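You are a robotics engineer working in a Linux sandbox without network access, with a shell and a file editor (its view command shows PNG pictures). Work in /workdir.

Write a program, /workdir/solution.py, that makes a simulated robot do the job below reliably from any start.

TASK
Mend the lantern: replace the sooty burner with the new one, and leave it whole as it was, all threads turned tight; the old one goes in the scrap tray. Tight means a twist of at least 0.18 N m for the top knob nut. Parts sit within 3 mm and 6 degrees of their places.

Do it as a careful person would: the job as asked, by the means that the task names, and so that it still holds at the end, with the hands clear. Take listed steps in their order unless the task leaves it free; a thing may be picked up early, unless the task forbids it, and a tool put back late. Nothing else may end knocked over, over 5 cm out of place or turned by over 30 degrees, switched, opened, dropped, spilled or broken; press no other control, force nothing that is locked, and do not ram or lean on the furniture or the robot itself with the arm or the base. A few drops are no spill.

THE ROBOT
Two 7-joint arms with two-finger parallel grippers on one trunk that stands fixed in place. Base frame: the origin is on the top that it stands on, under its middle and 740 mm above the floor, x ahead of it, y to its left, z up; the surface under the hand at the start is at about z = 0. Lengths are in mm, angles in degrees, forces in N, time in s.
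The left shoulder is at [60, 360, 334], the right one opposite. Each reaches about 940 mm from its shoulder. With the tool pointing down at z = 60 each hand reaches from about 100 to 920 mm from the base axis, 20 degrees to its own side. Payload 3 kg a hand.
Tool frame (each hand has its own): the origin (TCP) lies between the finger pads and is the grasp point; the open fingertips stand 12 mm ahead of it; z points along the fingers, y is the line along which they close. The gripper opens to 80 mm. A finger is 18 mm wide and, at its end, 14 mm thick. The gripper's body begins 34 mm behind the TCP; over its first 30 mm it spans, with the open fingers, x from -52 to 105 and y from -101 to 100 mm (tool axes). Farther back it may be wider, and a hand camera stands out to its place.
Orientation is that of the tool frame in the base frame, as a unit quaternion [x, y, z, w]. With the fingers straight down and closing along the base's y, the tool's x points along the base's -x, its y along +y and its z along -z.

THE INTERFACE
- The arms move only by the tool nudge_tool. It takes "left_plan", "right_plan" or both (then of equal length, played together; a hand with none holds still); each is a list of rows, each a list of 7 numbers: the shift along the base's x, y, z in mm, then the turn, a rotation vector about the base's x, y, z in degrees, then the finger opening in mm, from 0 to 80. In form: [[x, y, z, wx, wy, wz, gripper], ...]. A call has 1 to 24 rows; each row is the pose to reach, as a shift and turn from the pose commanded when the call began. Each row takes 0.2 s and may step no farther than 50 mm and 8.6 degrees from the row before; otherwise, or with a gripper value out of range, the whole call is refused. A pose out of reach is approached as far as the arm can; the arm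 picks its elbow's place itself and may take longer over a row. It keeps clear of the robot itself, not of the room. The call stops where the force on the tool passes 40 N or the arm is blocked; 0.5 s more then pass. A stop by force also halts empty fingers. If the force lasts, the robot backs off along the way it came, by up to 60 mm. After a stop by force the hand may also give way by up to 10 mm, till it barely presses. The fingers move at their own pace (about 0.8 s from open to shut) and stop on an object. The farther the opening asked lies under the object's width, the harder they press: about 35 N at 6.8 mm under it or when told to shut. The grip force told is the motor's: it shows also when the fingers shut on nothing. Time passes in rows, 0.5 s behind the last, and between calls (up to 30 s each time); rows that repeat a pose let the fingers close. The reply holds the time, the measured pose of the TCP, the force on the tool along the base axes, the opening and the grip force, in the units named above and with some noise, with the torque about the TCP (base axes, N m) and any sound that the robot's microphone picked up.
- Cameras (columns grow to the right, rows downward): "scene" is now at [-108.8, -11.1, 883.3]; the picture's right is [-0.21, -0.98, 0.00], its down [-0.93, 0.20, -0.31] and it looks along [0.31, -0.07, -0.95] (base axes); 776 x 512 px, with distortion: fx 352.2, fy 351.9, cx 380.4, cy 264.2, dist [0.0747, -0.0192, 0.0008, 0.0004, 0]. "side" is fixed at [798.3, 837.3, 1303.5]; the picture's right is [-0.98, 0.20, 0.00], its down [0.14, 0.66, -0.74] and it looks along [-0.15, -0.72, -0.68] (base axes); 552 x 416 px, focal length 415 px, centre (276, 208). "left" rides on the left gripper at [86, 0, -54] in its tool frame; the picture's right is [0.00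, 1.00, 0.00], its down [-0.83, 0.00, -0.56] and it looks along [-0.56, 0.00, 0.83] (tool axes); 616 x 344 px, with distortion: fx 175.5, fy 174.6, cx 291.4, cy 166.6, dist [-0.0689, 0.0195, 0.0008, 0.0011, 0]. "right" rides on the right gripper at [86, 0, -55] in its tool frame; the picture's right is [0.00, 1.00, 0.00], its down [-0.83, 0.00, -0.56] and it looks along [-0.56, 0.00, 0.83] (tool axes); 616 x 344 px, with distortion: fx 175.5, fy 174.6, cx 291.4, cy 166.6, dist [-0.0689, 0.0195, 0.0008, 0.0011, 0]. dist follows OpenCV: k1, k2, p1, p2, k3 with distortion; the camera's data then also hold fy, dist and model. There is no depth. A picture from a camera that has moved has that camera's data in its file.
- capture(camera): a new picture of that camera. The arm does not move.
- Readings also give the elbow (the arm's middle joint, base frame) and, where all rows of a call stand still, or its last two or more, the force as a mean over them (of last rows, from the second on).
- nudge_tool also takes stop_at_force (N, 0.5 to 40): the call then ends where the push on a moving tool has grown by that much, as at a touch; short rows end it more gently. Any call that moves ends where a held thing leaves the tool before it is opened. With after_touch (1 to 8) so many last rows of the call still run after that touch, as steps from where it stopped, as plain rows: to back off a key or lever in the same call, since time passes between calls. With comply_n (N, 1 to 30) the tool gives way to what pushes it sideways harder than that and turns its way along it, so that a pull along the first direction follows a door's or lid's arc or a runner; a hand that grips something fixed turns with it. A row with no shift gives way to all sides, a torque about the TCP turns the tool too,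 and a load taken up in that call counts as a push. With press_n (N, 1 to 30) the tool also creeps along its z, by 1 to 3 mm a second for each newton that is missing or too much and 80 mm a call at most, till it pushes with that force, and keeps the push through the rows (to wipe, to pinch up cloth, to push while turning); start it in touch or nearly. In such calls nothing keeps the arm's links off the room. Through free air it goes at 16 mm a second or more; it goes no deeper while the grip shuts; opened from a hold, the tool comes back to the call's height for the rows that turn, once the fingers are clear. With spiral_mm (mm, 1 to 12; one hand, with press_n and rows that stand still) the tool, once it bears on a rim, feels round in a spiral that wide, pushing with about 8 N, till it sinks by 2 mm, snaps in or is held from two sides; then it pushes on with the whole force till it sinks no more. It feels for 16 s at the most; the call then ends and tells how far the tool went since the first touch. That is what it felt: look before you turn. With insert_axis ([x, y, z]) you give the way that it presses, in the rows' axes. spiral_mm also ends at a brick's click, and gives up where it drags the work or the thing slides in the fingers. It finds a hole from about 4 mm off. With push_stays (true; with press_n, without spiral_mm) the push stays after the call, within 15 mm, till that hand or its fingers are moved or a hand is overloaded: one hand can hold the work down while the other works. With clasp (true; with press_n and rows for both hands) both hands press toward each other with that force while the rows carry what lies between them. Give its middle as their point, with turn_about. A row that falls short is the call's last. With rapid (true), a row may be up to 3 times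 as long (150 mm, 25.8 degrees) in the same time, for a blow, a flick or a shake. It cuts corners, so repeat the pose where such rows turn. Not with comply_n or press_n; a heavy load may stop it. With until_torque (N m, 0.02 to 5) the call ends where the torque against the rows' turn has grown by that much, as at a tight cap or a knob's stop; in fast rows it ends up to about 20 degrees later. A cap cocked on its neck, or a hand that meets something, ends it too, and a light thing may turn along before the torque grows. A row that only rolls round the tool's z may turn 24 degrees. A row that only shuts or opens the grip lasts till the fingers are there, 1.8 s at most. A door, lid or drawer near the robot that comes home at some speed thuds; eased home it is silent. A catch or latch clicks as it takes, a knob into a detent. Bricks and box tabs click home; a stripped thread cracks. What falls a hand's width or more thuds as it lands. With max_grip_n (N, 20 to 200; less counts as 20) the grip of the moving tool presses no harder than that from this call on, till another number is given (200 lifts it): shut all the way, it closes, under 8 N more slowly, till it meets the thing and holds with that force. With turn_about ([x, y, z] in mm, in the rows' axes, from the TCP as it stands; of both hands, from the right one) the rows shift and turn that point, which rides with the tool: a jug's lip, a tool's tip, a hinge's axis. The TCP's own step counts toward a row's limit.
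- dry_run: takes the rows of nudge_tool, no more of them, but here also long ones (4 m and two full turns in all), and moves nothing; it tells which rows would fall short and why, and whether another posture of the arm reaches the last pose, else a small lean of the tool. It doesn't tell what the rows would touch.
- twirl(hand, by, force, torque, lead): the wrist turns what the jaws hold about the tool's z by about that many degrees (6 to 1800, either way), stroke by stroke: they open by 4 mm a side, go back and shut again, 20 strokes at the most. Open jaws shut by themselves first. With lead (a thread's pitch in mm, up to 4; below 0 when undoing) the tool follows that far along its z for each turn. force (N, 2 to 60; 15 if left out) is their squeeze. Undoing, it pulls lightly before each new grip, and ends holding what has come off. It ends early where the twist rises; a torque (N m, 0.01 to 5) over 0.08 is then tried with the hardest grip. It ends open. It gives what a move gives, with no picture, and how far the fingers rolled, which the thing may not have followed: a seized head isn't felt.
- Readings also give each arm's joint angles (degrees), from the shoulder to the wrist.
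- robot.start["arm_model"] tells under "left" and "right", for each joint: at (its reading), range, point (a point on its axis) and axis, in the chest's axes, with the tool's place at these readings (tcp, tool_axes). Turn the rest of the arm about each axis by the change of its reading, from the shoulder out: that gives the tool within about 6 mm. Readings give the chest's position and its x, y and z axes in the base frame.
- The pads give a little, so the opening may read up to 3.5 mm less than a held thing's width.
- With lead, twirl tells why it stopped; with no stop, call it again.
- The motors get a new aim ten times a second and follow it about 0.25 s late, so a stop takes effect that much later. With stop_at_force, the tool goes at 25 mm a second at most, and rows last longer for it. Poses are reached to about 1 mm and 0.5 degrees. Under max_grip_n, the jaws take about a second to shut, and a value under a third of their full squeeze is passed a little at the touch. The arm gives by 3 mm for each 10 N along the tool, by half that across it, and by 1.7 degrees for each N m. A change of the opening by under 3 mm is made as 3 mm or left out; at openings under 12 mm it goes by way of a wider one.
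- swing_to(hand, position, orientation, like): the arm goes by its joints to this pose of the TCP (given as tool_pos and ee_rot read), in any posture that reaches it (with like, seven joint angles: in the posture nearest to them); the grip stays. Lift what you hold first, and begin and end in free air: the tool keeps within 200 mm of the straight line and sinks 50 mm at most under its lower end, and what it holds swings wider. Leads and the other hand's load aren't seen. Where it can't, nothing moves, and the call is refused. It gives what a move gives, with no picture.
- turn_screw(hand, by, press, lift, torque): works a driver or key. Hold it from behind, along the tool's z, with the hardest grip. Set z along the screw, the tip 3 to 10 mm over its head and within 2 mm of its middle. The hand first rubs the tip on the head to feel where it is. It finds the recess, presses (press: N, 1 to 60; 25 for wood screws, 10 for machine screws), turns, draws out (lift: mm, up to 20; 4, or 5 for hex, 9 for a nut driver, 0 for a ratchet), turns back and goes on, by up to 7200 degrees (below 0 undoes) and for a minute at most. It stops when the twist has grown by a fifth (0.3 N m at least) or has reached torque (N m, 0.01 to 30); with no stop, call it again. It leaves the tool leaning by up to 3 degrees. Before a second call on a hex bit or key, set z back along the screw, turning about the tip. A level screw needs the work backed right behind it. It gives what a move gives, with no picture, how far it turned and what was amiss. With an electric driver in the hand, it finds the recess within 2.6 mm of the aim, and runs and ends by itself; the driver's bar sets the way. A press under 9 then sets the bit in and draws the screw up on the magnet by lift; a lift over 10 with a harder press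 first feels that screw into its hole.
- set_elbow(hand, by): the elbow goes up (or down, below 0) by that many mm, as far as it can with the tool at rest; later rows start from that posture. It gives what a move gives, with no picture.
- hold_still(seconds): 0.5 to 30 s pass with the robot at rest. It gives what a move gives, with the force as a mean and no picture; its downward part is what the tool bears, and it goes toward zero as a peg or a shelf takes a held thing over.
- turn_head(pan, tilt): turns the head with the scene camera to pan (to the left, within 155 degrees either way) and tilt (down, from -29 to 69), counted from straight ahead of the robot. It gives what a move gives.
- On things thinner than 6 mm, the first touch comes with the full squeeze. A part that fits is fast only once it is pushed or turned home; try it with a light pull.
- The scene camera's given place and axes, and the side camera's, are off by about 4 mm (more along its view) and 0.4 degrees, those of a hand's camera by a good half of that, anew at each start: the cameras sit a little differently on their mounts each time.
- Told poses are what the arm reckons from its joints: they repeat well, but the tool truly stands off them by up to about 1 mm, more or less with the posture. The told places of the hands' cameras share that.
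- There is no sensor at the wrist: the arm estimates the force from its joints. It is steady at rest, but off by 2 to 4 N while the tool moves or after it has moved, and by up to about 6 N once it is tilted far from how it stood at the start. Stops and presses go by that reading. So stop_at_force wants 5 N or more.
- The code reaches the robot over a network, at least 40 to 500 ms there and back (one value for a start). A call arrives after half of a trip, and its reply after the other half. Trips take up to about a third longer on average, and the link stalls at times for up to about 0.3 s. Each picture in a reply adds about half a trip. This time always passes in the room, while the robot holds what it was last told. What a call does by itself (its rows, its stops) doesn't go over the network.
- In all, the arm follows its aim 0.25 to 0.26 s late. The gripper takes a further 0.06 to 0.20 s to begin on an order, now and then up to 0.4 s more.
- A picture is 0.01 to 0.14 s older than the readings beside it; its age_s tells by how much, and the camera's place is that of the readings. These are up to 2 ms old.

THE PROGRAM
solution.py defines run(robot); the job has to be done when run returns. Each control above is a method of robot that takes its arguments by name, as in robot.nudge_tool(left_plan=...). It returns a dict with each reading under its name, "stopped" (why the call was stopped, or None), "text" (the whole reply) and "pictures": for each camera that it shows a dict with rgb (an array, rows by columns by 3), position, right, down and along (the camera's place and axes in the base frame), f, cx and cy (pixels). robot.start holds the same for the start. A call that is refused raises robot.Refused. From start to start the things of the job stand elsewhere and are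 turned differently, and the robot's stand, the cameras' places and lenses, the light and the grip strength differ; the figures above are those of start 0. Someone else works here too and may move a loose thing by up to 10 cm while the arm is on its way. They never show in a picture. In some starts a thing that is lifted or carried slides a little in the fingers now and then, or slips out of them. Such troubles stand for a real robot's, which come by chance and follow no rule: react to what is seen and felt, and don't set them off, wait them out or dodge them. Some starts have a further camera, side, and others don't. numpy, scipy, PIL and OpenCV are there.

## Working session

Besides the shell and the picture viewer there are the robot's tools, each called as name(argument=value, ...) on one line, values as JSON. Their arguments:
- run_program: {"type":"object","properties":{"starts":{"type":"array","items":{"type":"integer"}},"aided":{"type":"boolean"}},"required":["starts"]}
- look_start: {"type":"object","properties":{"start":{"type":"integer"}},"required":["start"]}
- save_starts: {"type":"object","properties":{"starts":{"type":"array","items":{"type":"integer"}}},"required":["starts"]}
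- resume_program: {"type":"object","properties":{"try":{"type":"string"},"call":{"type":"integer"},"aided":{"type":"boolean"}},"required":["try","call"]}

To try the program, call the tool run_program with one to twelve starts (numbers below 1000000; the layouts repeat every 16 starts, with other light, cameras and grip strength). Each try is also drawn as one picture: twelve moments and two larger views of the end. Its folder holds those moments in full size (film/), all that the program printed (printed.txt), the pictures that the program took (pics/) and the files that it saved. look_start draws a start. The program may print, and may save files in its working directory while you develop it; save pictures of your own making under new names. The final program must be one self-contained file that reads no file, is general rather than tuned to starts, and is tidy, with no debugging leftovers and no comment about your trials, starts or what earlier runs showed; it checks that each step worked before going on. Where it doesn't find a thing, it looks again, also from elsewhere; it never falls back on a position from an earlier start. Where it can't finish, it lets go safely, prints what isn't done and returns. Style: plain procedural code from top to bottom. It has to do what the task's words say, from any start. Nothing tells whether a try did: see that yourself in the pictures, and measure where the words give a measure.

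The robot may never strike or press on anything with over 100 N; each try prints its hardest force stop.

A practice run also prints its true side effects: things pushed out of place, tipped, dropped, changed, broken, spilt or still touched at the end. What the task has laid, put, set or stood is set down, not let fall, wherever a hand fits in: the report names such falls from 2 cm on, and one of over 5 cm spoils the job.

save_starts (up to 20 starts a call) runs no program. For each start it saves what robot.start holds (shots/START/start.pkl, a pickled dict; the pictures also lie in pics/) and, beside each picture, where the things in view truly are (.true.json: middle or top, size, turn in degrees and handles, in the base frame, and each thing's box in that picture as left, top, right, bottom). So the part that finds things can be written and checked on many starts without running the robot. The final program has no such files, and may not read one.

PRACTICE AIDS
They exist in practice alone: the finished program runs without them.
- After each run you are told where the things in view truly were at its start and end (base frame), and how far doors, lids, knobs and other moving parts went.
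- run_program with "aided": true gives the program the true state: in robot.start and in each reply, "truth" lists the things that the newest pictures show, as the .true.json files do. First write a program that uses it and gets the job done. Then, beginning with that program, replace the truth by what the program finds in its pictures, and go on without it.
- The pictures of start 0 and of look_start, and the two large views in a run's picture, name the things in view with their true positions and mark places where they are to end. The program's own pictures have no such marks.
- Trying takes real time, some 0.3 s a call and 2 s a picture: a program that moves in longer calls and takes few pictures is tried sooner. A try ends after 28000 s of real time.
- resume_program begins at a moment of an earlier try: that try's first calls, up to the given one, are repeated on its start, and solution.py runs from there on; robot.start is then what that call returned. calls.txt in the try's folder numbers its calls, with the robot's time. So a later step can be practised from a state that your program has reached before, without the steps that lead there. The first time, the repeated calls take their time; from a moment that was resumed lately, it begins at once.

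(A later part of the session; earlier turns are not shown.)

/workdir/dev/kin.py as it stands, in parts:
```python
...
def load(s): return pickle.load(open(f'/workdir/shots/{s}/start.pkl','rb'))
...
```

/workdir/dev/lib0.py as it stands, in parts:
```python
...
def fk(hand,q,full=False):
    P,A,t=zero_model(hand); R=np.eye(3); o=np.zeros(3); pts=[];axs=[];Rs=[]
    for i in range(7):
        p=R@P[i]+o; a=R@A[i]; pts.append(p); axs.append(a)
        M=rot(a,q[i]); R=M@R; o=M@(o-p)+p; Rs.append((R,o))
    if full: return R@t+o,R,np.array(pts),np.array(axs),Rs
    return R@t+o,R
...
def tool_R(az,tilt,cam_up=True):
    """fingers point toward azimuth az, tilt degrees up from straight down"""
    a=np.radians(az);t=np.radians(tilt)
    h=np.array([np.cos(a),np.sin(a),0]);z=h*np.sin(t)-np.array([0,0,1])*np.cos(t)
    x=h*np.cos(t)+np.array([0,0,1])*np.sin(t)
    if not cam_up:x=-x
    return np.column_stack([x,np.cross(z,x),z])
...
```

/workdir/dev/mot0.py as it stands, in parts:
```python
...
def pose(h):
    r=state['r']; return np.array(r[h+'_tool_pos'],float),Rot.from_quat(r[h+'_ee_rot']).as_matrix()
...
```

View /workdir/pics/m.png

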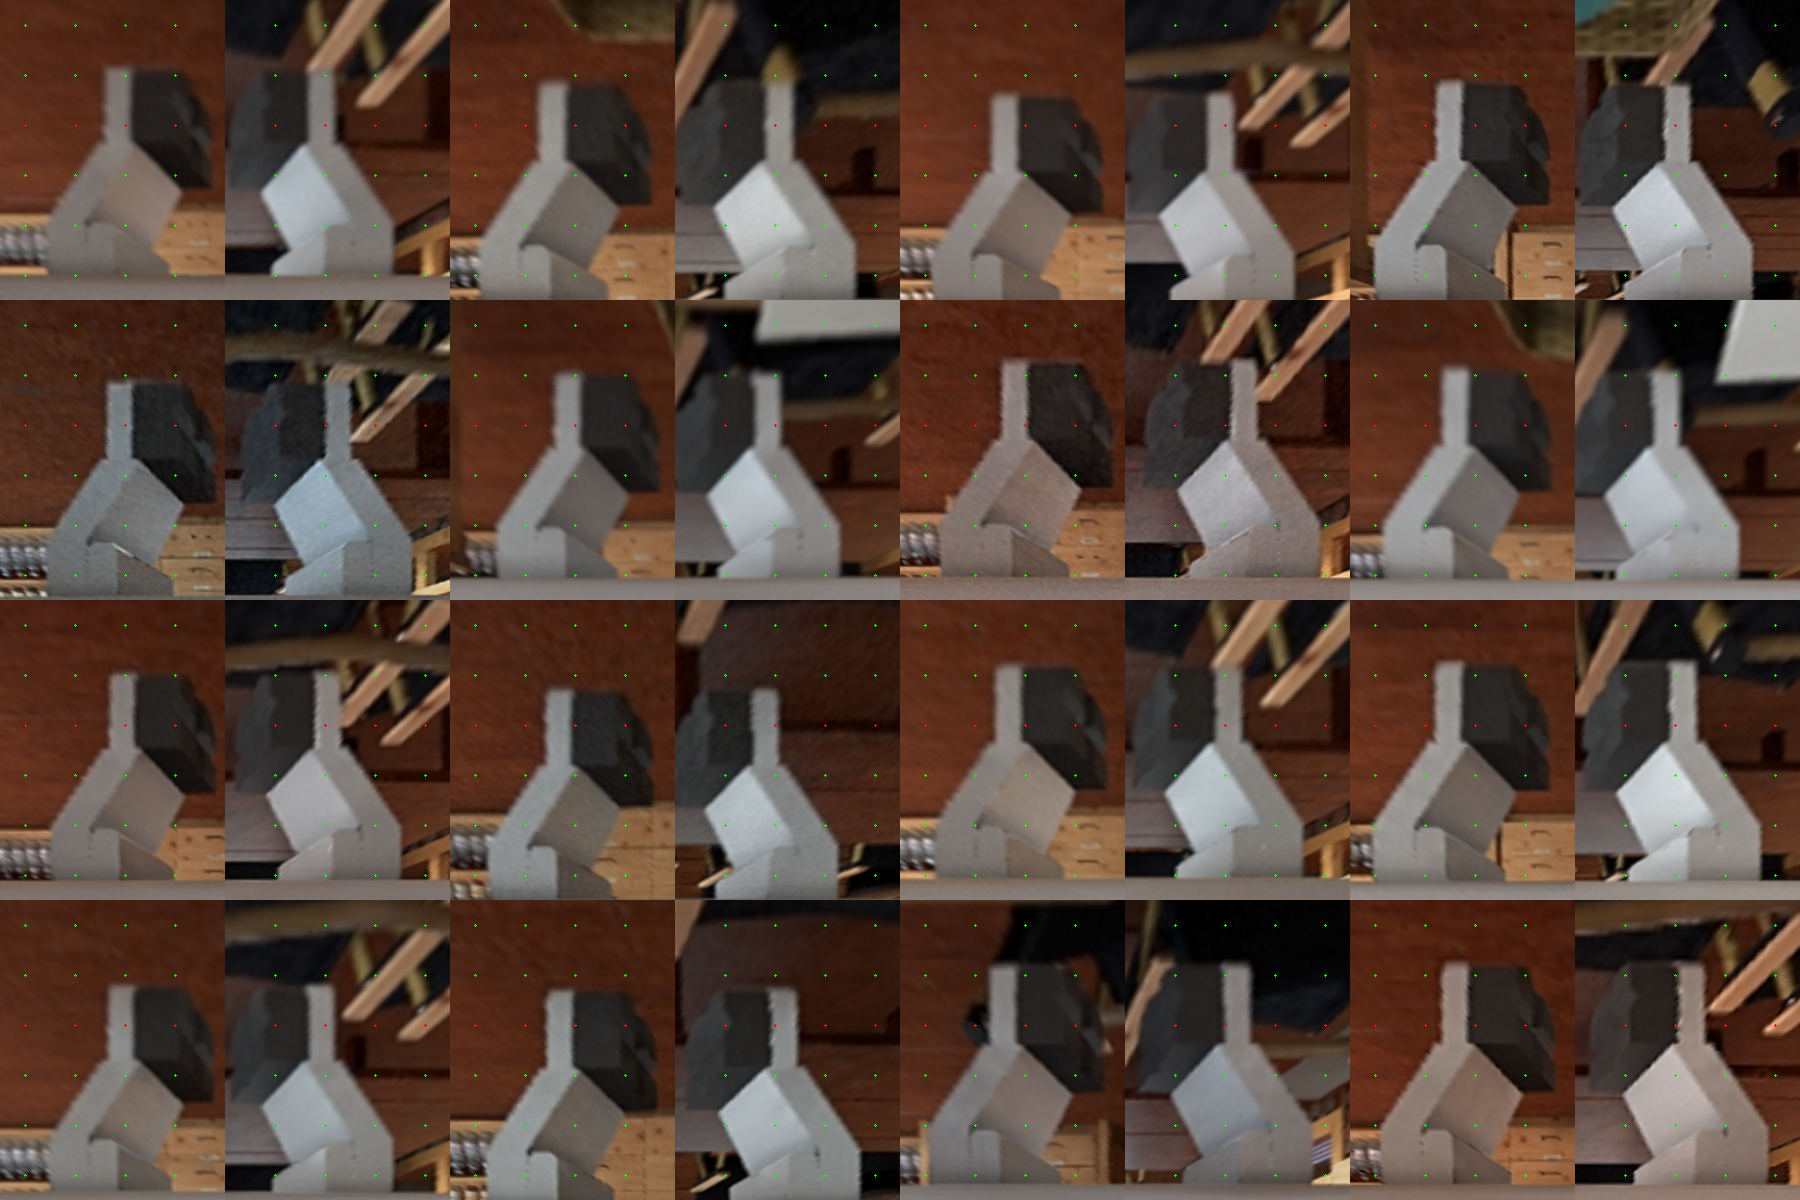

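```bash
mkdir -p /workdir/src && cd /workdir/src && cat > p0_head.py <<'E'
"""Mend the lantern: take it apart, change the burner, put it together and tighten the nut.

Lengths are in mm, angles in degrees.  A pose is (x, y, z, heading, tilt): the fingers point
toward the heading, raised from straight down by the tilt, with the hand camera on top.
"""
import cv2
import numpy as np
from scipy.spatial.transform import Rotation

E
cat > p1_arm.py <<'E'
# ---------------------------------------------------------------- the arms

SIDE = {'left': 1, 'right': -1}
OTHER = {'left': 'right', 'right': 'left'}
LOWEST = np.array([-164, -99, -164, 6, -164, -33, -209.])
HIGHEST = np.array([164, 99, 164, 174, 164, 179, 119.])
# The joints and the TCP of the upright right arm, from its shoulder.
POINTS = np.array([[0, 0, 0], [0, 0, 0], [0, 0, 316], [82.5, 0, 316], [0, 0, 700], [0, 0, 700],
                   [-88, 0, 807], [-88, 0, 907.]])
# Its shape as capsules: link, the two ends, radius.  Link 8 is the hand, counted from the TCP.
CAPSULES = [
    (0, (0, 0, -290), (0, 0, -200), 62), (0, (-90, 0, -285), (-45, 0, -285), 62),
    (1, (0, 0, -170), (0, -20, -90), 60), (1, (0, -40, -50), (0, -75, 0), 58),
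    (2, (0, 75, 0), (0, -20, 0), 58), (2, (0, 45, 45), (0, 20, 90), 58), (2, (0, 10, 140), (0, 0, 190), 58),
    (3, (10, 10, 250), (82, 60, 316), 55), (4, (82, 0, 316), (82, -60, 316), 53),
    (4, (45, -35, 350), (10, -10, 385), 55), (5, (0, 0, 440), (0, 10, 490), 57),
    (5, (0, 55, 530), (0, 92, 655), 38), (5, (0, 82, 700), (0, 40, 700), 50),
    (6, (0, -5, 700), (-45, 0, 695), 47), (6, (-88, 0, 665), (-88, 0, 735), 46),
    (7, (-88, 0, 775), (-88, 0, 775), 46), (8, (0, -75, -124), (0, 75, -124), 22),
    (8, (0, -72, -72), (0, 72, -72), 32), (8, (0, -82, -52), (0, 82, -52), 20),
    (8, (-38, -40, -58), (-38, 40, -58), 17), (8, (45, 0, -88), (45, 0, -88), 14),
    (8, (89, 0, -66), (89, 0, -66), 23)]
FINGER = np.array([[0, 7, 2, 11], [0, 13, -14, 12], [0, 20, -28, 13.]])
# Resting postures that keep the shoulder housings and the forearms away from the work.
REST = {'left': np.array([-80, 0, 105, 85, 0, 85, -20.]), 'right': np.array([-90, 15, 88, 88, 15, 88, -20.])}


def capsule_balls(a, b, radius):
    a, b = np.array(a, float), np.array(b, float)
    count = 1 + int(np.ceil(np.linalg.norm(b - a) / (1.2 * radius)))
    return np.column_stack([np.linspace(a, b, count), np.full(count, radius)])


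BALL_LINK = np.concatenate([[c[0]] * len(capsule_balls(*c[1:])) for c in CAPSULES])
BALLS = np.vstack([capsule_balls(*c[1:]) for c in CAPSULES])
MAST = np.vstack([capsule_balls((-5, 0, 100), (-145, 0, 850), 22), capsule_balls((0, 0, 0), (0, 0, 45), 52),
                  capsule_balls((-90, 0, 90), (58, 0, 90), 27)])


def wrapped(angle):
    return (np.asarray(angle) + 180) % 360 - 180


def tool_axes(pose):
    """The tool's x, y and z axes as the columns of a matrix."""
    heading, tilt = np.radians(pose[..., 3]), np.radians(pose[..., 4])
    ch, sh, ct, st = np.cos(heading), np.sin(heading), np.cos(tilt), np.sin(tilt)
    return np.stack([np.stack([ch * ct, sh, ch * st], -1), np.stack([sh * ct, -ch, sh * st], -1),
                     np.stack([st, 0 * st, -ct], -1)], -2)


def link_frames(hand, q):
    """For n postures: the axes (n, 9, 3, 3) and origins (n, 9, 3) of the base, the links and the TCP."""
    axes = np.tile(np.eye(3), (len(q), 9, 1, 1))
    origins = np.tile([60., 360 * SIDE[hand], 334], (len(q), 9, 1))
    for i in range(8):
        axes[:, i + 1] = axes[:, i]
        origins[:, i + 1] = origins[:, i] + axes[:, i] @ (POINTS[i] - POINTS[max(i - 1, 0)])
        if i < 7:
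            angle = np.radians(q[:, i:i + 1]) * (1 if i % 2 else -SIDE[hand])
            a, b = (2, 0) if i % 2 else (0, 1)
            axes[:, i + 1, :, a] = np.cos(angle) * axes[:, i, :, a] + np.sin(angle) * axes[:, i, :, b]
            axes[:, i + 1, :, b] = np.cos(angle) * axes[:, i, :, b] - np.sin(angle) * axes[:, i, :, a]
    return axes, origins


def arm_balls(hand, q, gap=80):
    """Balls that cover the arm: centres (n, b, 3), radii and links."""
    axes, origins = link_frames(hand, q)
    finger = FINGER + [0, gap / 2, 0, 0]
    balls = np.vstack([BALLS, finger, finger * [1, -1, 1, 1]])
    link = np.concatenate([BALL_LINK, [8] * 6])
    local = (balls[:, :3] - np.vstack([POINTS[:1], POINTS[:7], POINTS[:1]])[link]) * [1, -SIDE[hand], 1]
    centres = [origins[:, k, None] + local[link == k] @ axes[:, k].transpose(0, 2, 1) for k in range(9)]
    return np.concatenate(centres, 1), balls[:, 3], link


def track(hand, q, poses, rounds=2):
    """Move the postures to the poses by the least joint motion, as the arm does; also gives the miss."""
    goal = tool_axes(poses)
    for _ in range(rounds):
        axes, origins = link_frames(hand, q)
        spin = np.stack([axes[:, i + 1, :, 1] if i % 2 else -SIDE[hand] * axes[:, i + 1, :, 2] for i in range(7)], 1)
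        jacobian = np.concatenate([np.cross(spin, origins[:, 8:] - origins[:, 1:8]), 300 * spin], 2)
        error = np.hstack([poses[:, :3] - origins[:, 8], 150 * np.cross(axes[:, 8], goal, axis=1).sum(2)])
        square = jacobian.transpose(0, 2, 1) @ jacobian + 30 * np.eye(6)
        step = np.degrees(jacobian @ np.linalg.solve(square, error[..., None]))[..., 0]
        q = q + step * np.minimum(1, 20 / (np.abs(step).max(1, keepdims=True) + 1e-9))
    return q, np.abs(error).max(1)


def postures(hand, poses):
    """Six postures for each pose (n, 6, 7): the elbow up or leaning either way, the wrist bent either way."""
    goal = tool_axes(poses)
    wrist = poses[:, :3] - 207 * goal[:, :, 2] - [60, 360 * SIDE[hand], 334]
    span = np.clip(np.linalg.norm(wrist, axis=1), 280, 690)
    rise = np.degrees(np.arctan2(wrist[:, 2], np.hypot(wrist[:, 0], wrist[:, 1])))
    bend = np.degrees(np.arccos((span ** 2 - 326.6 ** 2 - 392.8 ** 2) / (2 * 326.6 * 392.8)))
    lift = np.degrees(np.arcsin(np.clip(392.8 * np.sin(np.radians(bend)) / span, -1, 1)))
    lift = np.where(span ** 2 + 326.6 ** 2 < 392.8 ** 2, 180 - lift, lift)
    heading = -SIDE[hand] * np.degrees(np.arctan2(wrist[:, 1], wrist[:, 0]))
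    result = []
    for lean in (0, 35, -35):
        q = np.zeros((len(poses), 7))
        q[:, :4] = np.column_stack([heading - 0.85 * lean, 75.4 - rise - lift, lean + 0 * bend, bend + 26.8])
        rest = link_frames(hand, q)[0][:, 4].transpose(0, 2, 1) @ goal
        angles = Rotation.from_matrix(rest).as_euler('ZYZ', degrees=True) * [-SIDE[hand], 1, -SIDE[hand]]
        for flipped in (angles, angles * [1, -1, 1] + [180, 0, 180]):
            solved = track(hand, np.hstack([q[:, :4], flipped]), poses, 14)[0]
            result.append(wrapped(solved - (LOWEST + HIGHEST) / 2) + (LOWEST + HIGHEST) / 2)
    return np.stack(result, 1)


def distances(a, b):
    """Between all points of a (..., i, 3) and of b (..., j, 3)."""
    square = (a ** 2).sum(-1)[..., None] + (b ** 2).sum(-1)[..., None, :] - 2 * a @ np.swapaxes(b, -1, -2)
    return np.sqrt(np.maximum(square, 0))


def block_distances(points, blocks):
    """From points to upright blocks with round corners: x, y, turn, half length, half width, radius, top."""
    x, y, turn, length, width, radius, top = np.asarray(blocks, np.float32).reshape(-1, 7).T
    points = points.astype(np.float32)
    dx, dy, c, s = points[..., :1] - x, points[..., 1:2] - y, np.cos(np.radians(turn)), np.sin(np.radians(turn))
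    along, across = np.maximum(np.abs(dx * c + dy * s) - length, 0), np.maximum(np.abs(dy * c - dx * s) - width, 0)
    beside, above = np.sqrt(along ** 2 + across ** 2) - radius, points[..., 2:] - top
    return np.sqrt(np.maximum(beside, 0) ** 2 + np.maximum(above, 0) ** 2) + np.minimum(np.maximum(beside, above), 0)


def slack(hand, q, scene, gap=80, load=None):
    """How much room each posture has beyond the safety margins; below zero it is not allowed.

    scene holds the blocks, the joints of both arms and the left bound of the work space.
    load is the radius of a held part and how far it hangs under the TCP.
    """
    centres, radii, link = arm_balls(hand, q, gap)
    outer, inner, in_hand = link >= 3, link <= 2, link == 8
    tcp = link_frames(hand, q)[1][:, 8]
    other, other_radii, _ = arm_balls(OTHER[hand], scene['joints'][OTHER[hand]][None])
    fixed = np.vstack([np.column_stack([other[0], other_radii + 24]), MAST + [0, 0, 0, 18]]).astype(np.float32)
    room = [(distances(centres[:, outer].astype(np.float32), fixed[:, :3]) - fixed[:, 3]).min(2) - radii[outer],
            (distances(centres[:, link >= 6], centres[:, inner]) - radii[inner]).min(2) - radii[link >= 6] - 24,
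            np.minimum(q - LOWEST, HIGHEST - q) - 5]
    blocks = np.array(scene['blocks'], float)
    handled = np.hypot(tcp[:, :1] - blocks[:, 0], tcp[:, 1:2] - blocks[:, 1]) < 12
    apart = block_distances(centres[:, outer], blocks) - (radii + np.where(in_hand, 5, 14))[outer, None]
    room.append(np.where(handled[:, None] & in_hand[outer, None], 99, apart).min(2))
    arm = outer & ~in_hand
    room.append(centres[:, arm, 2] - radii[arm] - 14)
    beside_room = np.maximum(scene['left bound'] - centres[:, outer, 1], 150 - centres[:, outer, 0]) - radii[outer]
    room += [beside_room, centres[:, outer, 1] - radii[outer] + 780, centres[:, outer, 0] - radii[outer] + 330]
    if load:
        grown = blocks + [0, 0, 0, 0, 0, load[0], 0]
        room.append(np.where(handled, 99, block_distances(tcp - [0, 0, load[1]], grown) - 5))
        room.append(distances(tcp - [0, 0, load[1] / 2], fixed[:, :3]) - fixed[:, 3] - load[0] + 8)
    return np.hstack(room).min(1)


def between(a, b, mm=45, degrees=8):
    """The poses from a (left out) to b in even steps; a and b may be stacks of poses."""
    change = np.abs(b - a)
    steps = max(np.linalg.norm(change[..., :3], axis=-1).max() / mm,
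                np.linalg.norm(change[..., 3:], axis=-1).max() / degrees, 1)
    return np.linspace(a, b, int(np.ceil(steps)) + 1)[1:]


def follow(hand, q, paths, scene, gap=80, load=None):
    """Play n paths (n, k, 5) from the postures q: the last postures and the least slack on the way."""
    q, least = q.copy(), np.full(len(q), 99.)
    for k in range(1, paths.shape[1]):
        alive = np.flatnonzero(least > -12)
        if len(alive) == 0 or np.allclose(paths[alive, k - 1], paths[alive, k]):
            continue
        for poses in between(paths[alive, k - 1], paths[alive, k], 45, 12):
            keep = least[alive] > -12
            now = alive[keep]
            if len(now):
                moved, miss = track(hand, q[now], poses[keep], 3)
                smooth = np.minimum(60 - 20 * miss, 2 * (35 - np.abs(moved - q[now]).max(1)))
                least[now] = np.minimum.reduce([least[now], smooth, slack(hand, moved, scene, gap, load)])
                q[now] = moved
    return q, least


E
cd ../dev; cat > layouts.py <<'E'
import pickle,json,numpy as np,glob
def layout(i):
    s=pickle.load(open(f'/workdir/shots/{i}/start.pkl','rb')); T={}
    for f in glob.glob(f'/workdir/shots/{i}/pics/*.true.json'):
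        j=json.load(open(f)); j=j['things'] if isinstance(j,dict) else j
        for t in j:
            T.setdefault(t['name'],{}).update(t)
    return s,T
if __name__=='__main__':
    for i in (0,2,4): print(layout(i)[1])
E
python3 layouts.py | cut -c1-2200 | head -1; cat > t1.py <<'E'
exec(open('/workdir/src/p0_head.py').read()); exec(open('/workdir/src/p1_arm.py').read())
import lib0,time
np.set_printoptions(precision=0,suppress=True,linewidth=200)
q=np.random.uniform(LOWEST,HIGHEST,(3,7))
for h in SIDE:
    A,O=link_frames(h,q); p,R=lib0.fk(h,q[0]); print(np.abs(O[0,8]-p).max(),np.abs(A[0,8]-R).max(), link_frames(h,REST[h][None])[1][0,[4,8]], link_frames(h,REST[h][None])[0][0,8,:,0]*100)
print(np.abs(tool_axes(np.array([0,0,0,-100,50.]))-lib0.tool_R(-100,50)).max(),len(BALLS),len(MAST))
P=np.array([[165,-171,215,-100,50.],[165,-171,215,180,0.]]); Q=postures('left',P); print(Q); print(track('left',Q[0],np.tile(P[0],(6,1)),1)[1])
sc={'joints':REST,'blocks':[[400,0,0,10,10,0,10]]*20,'left bound':430}
t=time.time(); s=slack('left',np.tile(Q[0],(100,1)),sc); print(s[:6],time.time()-t)
t=time.time(); track('left',np.tile(Q[0],(100,1)),np.tile(P[0],(600,1)),3); print(time.time()-t)
E
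python3 t1.py
```

```text
{'hire lantern tank': {'name': 'hire lantern tank', 'centre': [92.0, -191.0, 99.0], 'size': [112.0, 110.0, 198.0], 'yaw': -157.0, 'tilt': 0, 'foot_top_z': [0.0, 198.0], 'box': [409, 273, 451, 307]}, 'burner': {'name': 'burner', 'centre': [127.0, -545.0, 18.0], 'size': [34.0, 34.0, 24.0], 'yaw': -15.0, 'tilt': 23, 'foot_top_z': [0.0, 36.0], 'box': [350, 194, 358, 201]}, 'lantern shade': {'name': 'lantern shade', 'centre': [93.0, -190.0, 175.0], 'size': [124.0, 124.0, 30.0], 'yaw': -157.0, 'tilt': 0, 'foot_top_z': [160.0, 190.0], 'box': [411, 240, 469, 295]}, 'top knob nut': {'name': 'top knob nut', 'centre': [93.0, -190.0, 200.0], 'size': [29.0, 29.0, 21.0], 'yaw': -157.0, 'tilt': 0, 'foot_top_z': [190.0, 211.0], 'box': [436, 253, 450, 268]}, 'sooty burner': {'name': 'sooty burner', 'centre': [93.0, -190.0, 87.0], 'size': [34.0, 34.0, 24.0], 'yaw': -157.0, 'tilt': 0, 'foot_top_z': [75.0, 99.0], 'box': [390, 237, 399, 245]}, 'scrap tray': {'name': 'scrap tray', 'top': [184.0, 220.0, 4.0], 'size': [128.0, 98.0], 'yaw': -54.0}, 'teal t-shirt': {'name': 'teal t-shirt', 'centre': [571.0, -566.0, 37.0], 'corners': [[500.0, -466.0, 9.0], [470.0, -515.0, 9.0], [618.0, -683.0, 13.0], [670.0, -610.0, 7.0]], 'top_z': 116.0, 'own_corners': [[492.0, -570.0, 6.0], [564.0, -562.0, 6.0], [620.0, -664.0, 6.0], [516.0, -489.0, 6.0]], 'lies_open': 0.21, 'neck': [655.0, -588.0, 10.0], 'box': [99, 93, 168, 158]}, 'washing basket': {'name': 'washing basket', 'centre': [568.0, -575.0, 40.0], 'size': [300.0, 216.0, 80.0], 'yaw': -90.0, 'tilt': 0, 'foot_top_z': [0.0, 80.0], 'box': [26, 84, 192, 167]}, 'lantern leaflet': {'name': 'lantern leaflet', 'centre': [328.0, -175.0, 133.0], 'size': [420.0, 193.0, 265.0], 'yaw': -98.0, 'tilt': 0, 'foot_top_z': [0.0, 265.0], 'box':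 [-44, -108, 388, 80]}, 'spare part stand': {'name': 'spare part stand', 'centre': [171.0, -493.0, 11.0], 'size': [100.0, 100.0, 21.0], 'yaw': -103.0, 'tilt': 0, 'foot_top_z': [0.0, 21.0], 'box': [-43, -180, 103, -45]}}
2.4158453015843406e-13 7.771561172376096e-16 [[135. 325. 650.]
 [586. 115. 577.]] [-69.  70. -16.]
2.4158453015843406e-13 7.771561172376096e-16 [[ 142. -445.  638.]
 [ 627. -385.  554.]] [-95. -24. -22.]
1.1102230246251565e-16 65 38
[[[  76.    4.    5.  137.  122.   17.   44.]
  [  67.   15.   -5.  145.  -54.  -37. -157.]
  [  42.    5.   39.  136.  124.   15.   40.]
  [  40.   16.   24.  147.  -48.  -32. -168.]
  [ 109.    4.  -29.  138.  122.   19.   46.]
  [  97.   19.  -36.  142.  -59.  -43. -147.]]

 [[  79.    8.    0.  127.    0.   45.   79.]
  [  79.   37.    0.   83. -180.  -61. -101.]
  [  42.   10.   37.  127.   -8.   45.   85.]
  [  58.   40.   33.   84.  157.  -63.  -85.]
  [ 116.   10.  -37.  127.    8.   45.   73.]
  [ 100.   40.  -33.   84. -157.  -63. -118.]]]
[0. 0. 0. 0. 0. 0.]
[ 32.  -9.  33.  -4.  31. -15.] 0.08799266815185547
0.005594968795776367
```

```bash
cd /workdir && ls . src dev && cat src/p0_head.py src/p1_arm.py && cat dev/layouts.py
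```

```text
.:
dev
pics
runs
shots
solution.py
src
start0

dev:
an1.py
an2.py
an3.py
an4.py
body0.py
drawarm.py
e1.py
e2.py
e3.py
e4.py
kin.py
last.sh
layouts.py
lib0.py
mont.py
mot0.py
t1.py
vis0.py

src:
p0_head.py
p1_arm.py
"""Mend the lantern: take it apart, change the burner, put it together and tighten the nut.

Lengths are in mm, angles in degrees.  A pose is (x, y, z, heading, tilt): the fingers point
toward the heading, raised from straight down by the tilt, with the hand camera on top.
"""
import cv2
import numpy as np
from scipy.spatial.transform import Rotation

# ---------------------------------------------------------------- the arms

SIDE = {'left': 1, 'right': -1}
OTHER = {'left': 'right', 'right': 'left'}
LOWEST = np.array([-164, -99, -164, 6, -164, -33, -209.])
HIGHEST = np.array([164, 99, 164, 174, 164, 179, 119.])
# The joints and the TCP of the upright right arm, from its shoulder.
POINTS = np.array([[0, 0, 0], [0, 0, 0], [0, 0, 316], [82.5, 0, 316], [0, 0, 700], [0, 0, 700],
                   [-88, 0, 807], [-88, 0, 907.]])
# Its shape as capsules: link, the two ends, radius.  Link 8 is the hand, counted from the TCP.
CAPSULES = [
    (0, (0, 0, -290), (0, 0, -200), 62), (0, (-90, 0, -285), (-45, 0, -285), 62),
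    (1, (0, 0, -170), (0, -20, -90), 60), (1, (0, -40, -50), (0, -75, 0), 58),
    (2, (0, 75, 0), (0, -20, 0), 58), (2, (0, 45, 45), (0, 20, 90), 58), (2, (0, 10, 140), (0, 0, 190), 58),
    (3, (10, 10, 250), (82, 60, 316), 55), (4, (82, 0, 316), (82, -60, 316), 53),
    (4, (45, -35, 350), (10, -10, 385), 55), (5, (0, 0, 440), (0, 10, 490), 57),
    (5, (0, 55, 530), (0, 92, 655), 38), (5, (0, 82, 700), (0, 40, 700), 50),
    (6, (0, -5, 700), (-45, 0, 695), 47), (6, (-88, 0, 665), (-88, 0, 735), 46),
    (7, (-88, 0, 775), (-88, 0, 775), 46), (8, (0, -75, -124), (0, 75, -124), 22),
    (8, (0, -72, -72), (0, 72, -72), 32), (8, (0, -82, -52), (0, 82, -52), 20),
    (8, (-38, -40, -58), (-38, 40, -58), 17), (8, (45, 0, -88), (45, 0, -88), 14),
    (8, (89, 0, -66), (89, 0, -66), 23)]
FINGER = np.array([[0, 7, 2, 11], [0, 13, -14, 12], [0, 20, -28, 13.]])
# Resting postures that keep the shoulder housings and the forearms away from the work.
REST = {'left': np.array([-80, 0, 105, 85, 0, 85, -20.]), 'right': np.array([-90, 15, 88, 88, 15, 88, -20.])}


def capsule_balls(a, b, radius):
    a, b = np.array(a, float), np.array(b, float)
    count = 1 + int(np.ceil(np.linalg.norm(b - a) / (1.2 * radius)))
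    return np.column_stack([np.linspace(a, b, count), np.full(count, radius)])


BALL_LINK = np.concatenate([[c[0]] * len(capsule_balls(*c[1:])) for c in CAPSULES])
BALLS = np.vstack([capsule_balls(*c[1:]) for c in CAPSULES])
MAST = np.vstack([capsule_balls((-5, 0, 100), (-145, 0, 850), 22), capsule_balls((0, 0, 0), (0, 0, 45), 52),
                  capsule_balls((-90, 0, 90), (58, 0, 90), 27)])


def wrapped(angle):
    return (np.asarray(angle) + 180) % 360 - 180


def tool_axes(pose):
    """The tool's x, y and z axes as the columns of a matrix."""
    heading, tilt = np.radians(pose[..., 3]), np.radians(pose[..., 4])
    ch, sh, ct, st = np.cos(heading), np.sin(heading), np.cos(tilt), np.sin(tilt)
    return np.stack([np.stack([ch * ct, sh, ch * st], -1), np.stack([sh * ct, -ch, sh * st], -1),
                     np.stack([st, 0 * st, -ct], -1)], -2)


def link_frames(hand, q):
    """For n postures: the axes (n, 9, 3, 3) and origins (n, 9, 3) of the base, the links and the TCP."""
    axes = np.tile(np.eye(3), (len(q), 9, 1, 1))
    origins = np.tile([60., 360 * SIDE[hand], 334], (len(q), 9, 1))
    for i in range(8):
        axes[:, i + 1] = axes[:, i]
        origins[:, i + 1] = origins[:, i] + axes[:, i] @ (POINTS[i] - POINTS[max(i - 1, 0)])
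        if i < 7:
            angle = np.radians(q[:, i:i + 1]) * (1 if i % 2 else -SIDE[hand])
            a, b = (2, 0) if i % 2 else (0, 1)
            axes[:, i + 1, :, a] = np.cos(angle) * axes[:, i, :, a] + np.sin(angle) * axes[:, i, :, b]
            axes[:, i + 1, :, b] = np.cos(angle) * axes[:, i, :, b] - np.sin(angle) * axes[:, i, :, a]
    return axes, origins


def arm_balls(hand, q, gap=80):
    """Balls that cover the arm: centres (n, b, 3), radii and links."""
    axes, origins = link_frames(hand, q)
    finger = FINGER + [0, gap / 2, 0, 0]
    balls = np.vstack([BALLS, finger, finger * [1, -1, 1, 1]])
    link = np.concatenate([BALL_LINK, [8] * 6])
    local = (balls[:, :3] - np.vstack([POINTS[:1], POINTS[:7], POINTS[:1]])[link]) * [1, -SIDE[hand], 1]
    centres = [origins[:, k, None] + local[link == k] @ axes[:, k].transpose(0, 2, 1) for k in range(9)]
    return np.concatenate(centres, 1), balls[:, 3], link


def track(hand, q, poses, rounds=2):
    """Move the postures to the poses by the least joint motion, as the arm does; also gives the miss."""
    goal = tool_axes(poses)
    for _ in range(rounds):
        axes, origins = link_frames(hand, q)
        spin = np.stack([axes[:, i + 1, :, 1] if i % 2 else -SIDE[hand] * axes[:, i + 1, :, 2] for i in range(7)], 1)
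        jacobian = np.concatenate([np.cross(spin, origins[:, 8:] - origins[:, 1:8]), 300 * spin], 2)
        error = np.hstack([poses[:, :3] - origins[:, 8], 150 * np.cross(axes[:, 8], goal, axis=1).sum(2)])
        square = jacobian.transpose(0, 2, 1) @ jacobian + 30 * np.eye(6)
        step = np.degrees(jacobian @ np.linalg.solve(square, error[..., None]))[..., 0]
        q = q + step * np.minimum(1, 20 / (np.abs(step).max(1, keepdims=True) + 1e-9))
    return q, np.abs(error).max(1)


def postures(hand, poses):
    """Six postures for each pose (n, 6, 7): the elbow up or leaning either way, the wrist bent either way."""
    goal = tool_axes(poses)
    wrist = poses[:, :3] - 207 * goal[:, :, 2] - [60, 360 * SIDE[hand], 334]
    span = np.clip(np.linalg.norm(wrist, axis=1), 280, 690)
    rise = np.degrees(np.arctan2(wrist[:, 2], np.hypot(wrist[:, 0], wrist[:, 1])))
    bend = np.degrees(np.arccos((span ** 2 - 326.6 ** 2 - 392.8 ** 2) / (2 * 326.6 * 392.8)))
    lift = np.degrees(np.arcsin(np.clip(392.8 * np.sin(np.radians(bend)) / span, -1, 1)))
    lift = np.where(span ** 2 + 326.6 ** 2 < 392.8 ** 2, 180 - lift, lift)
    heading = -SIDE[hand] * np.degrees(np.arctan2(wrist[:, 1], wrist[:, 0]))
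    result = []
    for lean in (0, 35, -35):
        q = np.zeros((len(poses), 7))
        q[:, :4] = np.column_stack([heading - 0.85 * lean, 75.4 - rise - lift, lean + 0 * bend, bend + 26.8])
        rest = link_frames(hand, q)[0][:, 4].transpose(0, 2, 1) @ goal
        angles = Rotation.from_matrix(rest).as_euler('ZYZ', degrees=True) * [-SIDE[hand], 1, -SIDE[hand]]
        for flipped in (angles, angles * [1, -1, 1] + [180, 0, 180]):
            solved = track(hand, np.hstack([q[:, :4], flipped]), poses, 14)[0]
            result.append(wrapped(solved - (LOWEST + HIGHEST) / 2) + (LOWEST + HIGHEST) / 2)
    return np.stack(result, 1)


def distances(a, b):
    """Between all points of a (..., i, 3) and of b (..., j, 3)."""
    square = (a ** 2).sum(-1)[..., None] + (b ** 2).sum(-1)[..., None, :] - 2 * a @ np.swapaxes(b, -1, -2)
    return np.sqrt(np.maximum(square, 0))


def block_distances(points, blocks):
    """From points to upright blocks with round corners: x, y, turn, half length, half width, radius, top."""
    x, y, turn, length, width, radius, top = np.asarray(blocks, np.float32).reshape(-1, 7).T
    points = points.astype(np.float32)
    dx, dy, c, s = points[..., :1] - x, points[..., 1:2] - y, np.cos(np.radians(turn)), np.sin(np.radians(turn))
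    along, across = np.maximum(np.abs(dx * c + dy * s) - length, 0), np.maximum(np.abs(dy * c - dx * s) - width, 0)
    beside, above = np.sqrt(along ** 2 + across ** 2) - radius, points[..., 2:] - top
    return np.sqrt(np.maximum(beside, 0) ** 2 + np.maximum(above, 0) ** 2) + np.minimum(np.maximum(beside, above), 0)


def slack(hand, q, scene, gap=80, load=None):
    """How much room each posture has beyond the safety margins; below zero it is not allowed.

    scene holds the blocks, the joints of both arms and the left bound of the work space.
    load is the radius of a held part and how far it hangs under the TCP.
    """
    centres, radii, link = arm_balls(hand, q, gap)
    outer, inner, in_hand = link >= 3, link <= 2, link == 8
    tcp = link_frames(hand, q)[1][:, 8]
    other, other_radii, _ = arm_balls(OTHER[hand], scene['joints'][OTHER[hand]][None])
    fixed = np.vstack([np.column_stack([other[0], other_radii + 24]), MAST + [0, 0, 0, 18]]).astype(np.float32)
    room = [(distances(centres[:, outer].astype(np.float32), fixed[:, :3]) - fixed[:, 3]).min(2) - radii[outer],
            (distances(centres[:, link >= 6], centres[:, inner]) - radii[inner]).min(2) - radii[link >= 6] - 24,
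            np.minimum(q - LOWEST, HIGHEST - q) - 5]
    blocks = np.array(scene['blocks'], float)
    handled = np.hypot(tcp[:, :1] - blocks[:, 0], tcp[:, 1:2] - blocks[:, 1]) < 12
    apart = block_distances(centres[:, outer], blocks) - (radii + np.where(in_hand, 5, 14))[outer, None]
    room.append(np.where(handled[:, None] & in_hand[outer, None], 99, apart).min(2))
    arm = outer & ~in_hand
    room.append(centres[:, arm, 2] - radii[arm] - 14)
    beside_room = np.maximum(scene['left bound'] - centres[:, outer, 1], 150 - centres[:, outer, 0]) - radii[outer]
    room += [beside_room, centres[:, outer, 1] - radii[outer] + 780, centres[:, outer, 0] - radii[outer] + 330]
    if load:
        grown = blocks + [0, 0, 0, 0, 0, load[0], 0]
        room.append(np.where(handled, 99, block_distances(tcp - [0, 0, load[1]], grown) - 5))
        room.append(distances(tcp - [0, 0, load[1] / 2], fixed[:, :3]) - fixed[:, 3] - load[0] + 8)
    return np.hstack(room).min(1)


def between(a, b, mm=45, degrees=8):
    """The poses from a (left out) to b in even steps; a and b may be stacks of poses."""
    change = np.abs(b - a)
    steps = max(np.linalg.norm(change[..., :3], axis=-1).max() / mm,
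                np.linalg.norm(change[..., 3:], axis=-1).max() / degrees, 1)
    return np.linspace(a, b, int(np.ceil(steps)) + 1)[1:]


def follow(hand, q, paths, scene, gap=80, load=None):
    """Play n paths (n, k, 5) from the postures q: the last postures and the least slack on the way."""
    q, least = q.copy(), np.full(len(q), 99.)
    for k in range(1, paths.shape[1]):
        alive = np.flatnonzero(least > -12)
        if len(alive) == 0 or np.allclose(paths[alive, k - 1], paths[alive, k]):
            continue
        for poses in between(paths[alive, k - 1], paths[alive, k], 45, 12):
            keep = least[alive] > -12
            now = alive[keep]
            if len(now):
                moved, miss = track(hand, q[now], poses[keep], 3)
                smooth = np.minimum(60 - 20 * miss, 2 * (35 - np.abs(moved - q[now]).max(1)))
                least[now] = np.minimum.reduce([least[now], smooth, slack(hand, moved, scene, gap, load)])
                q[now] = moved
    return q, least


import pickle,json,numpy as np,glob
def layout(i):
    s=pickle.load(open(f'/workdir/shots/{i}/start.pkl','rb')); T={}
    for f in glob.glob(f'/workdir/shots/{i}/pics/*.true.json'):
        j=json.load(open(f)); j=j['things'] if isinstance(j,dict) else j
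        for t in j:
            T.setdefault(t['name'],{}).update(t)
    return s,T
if __name__=='__main__':
    for i in (0,2,4): print(layout(i)[1])
```

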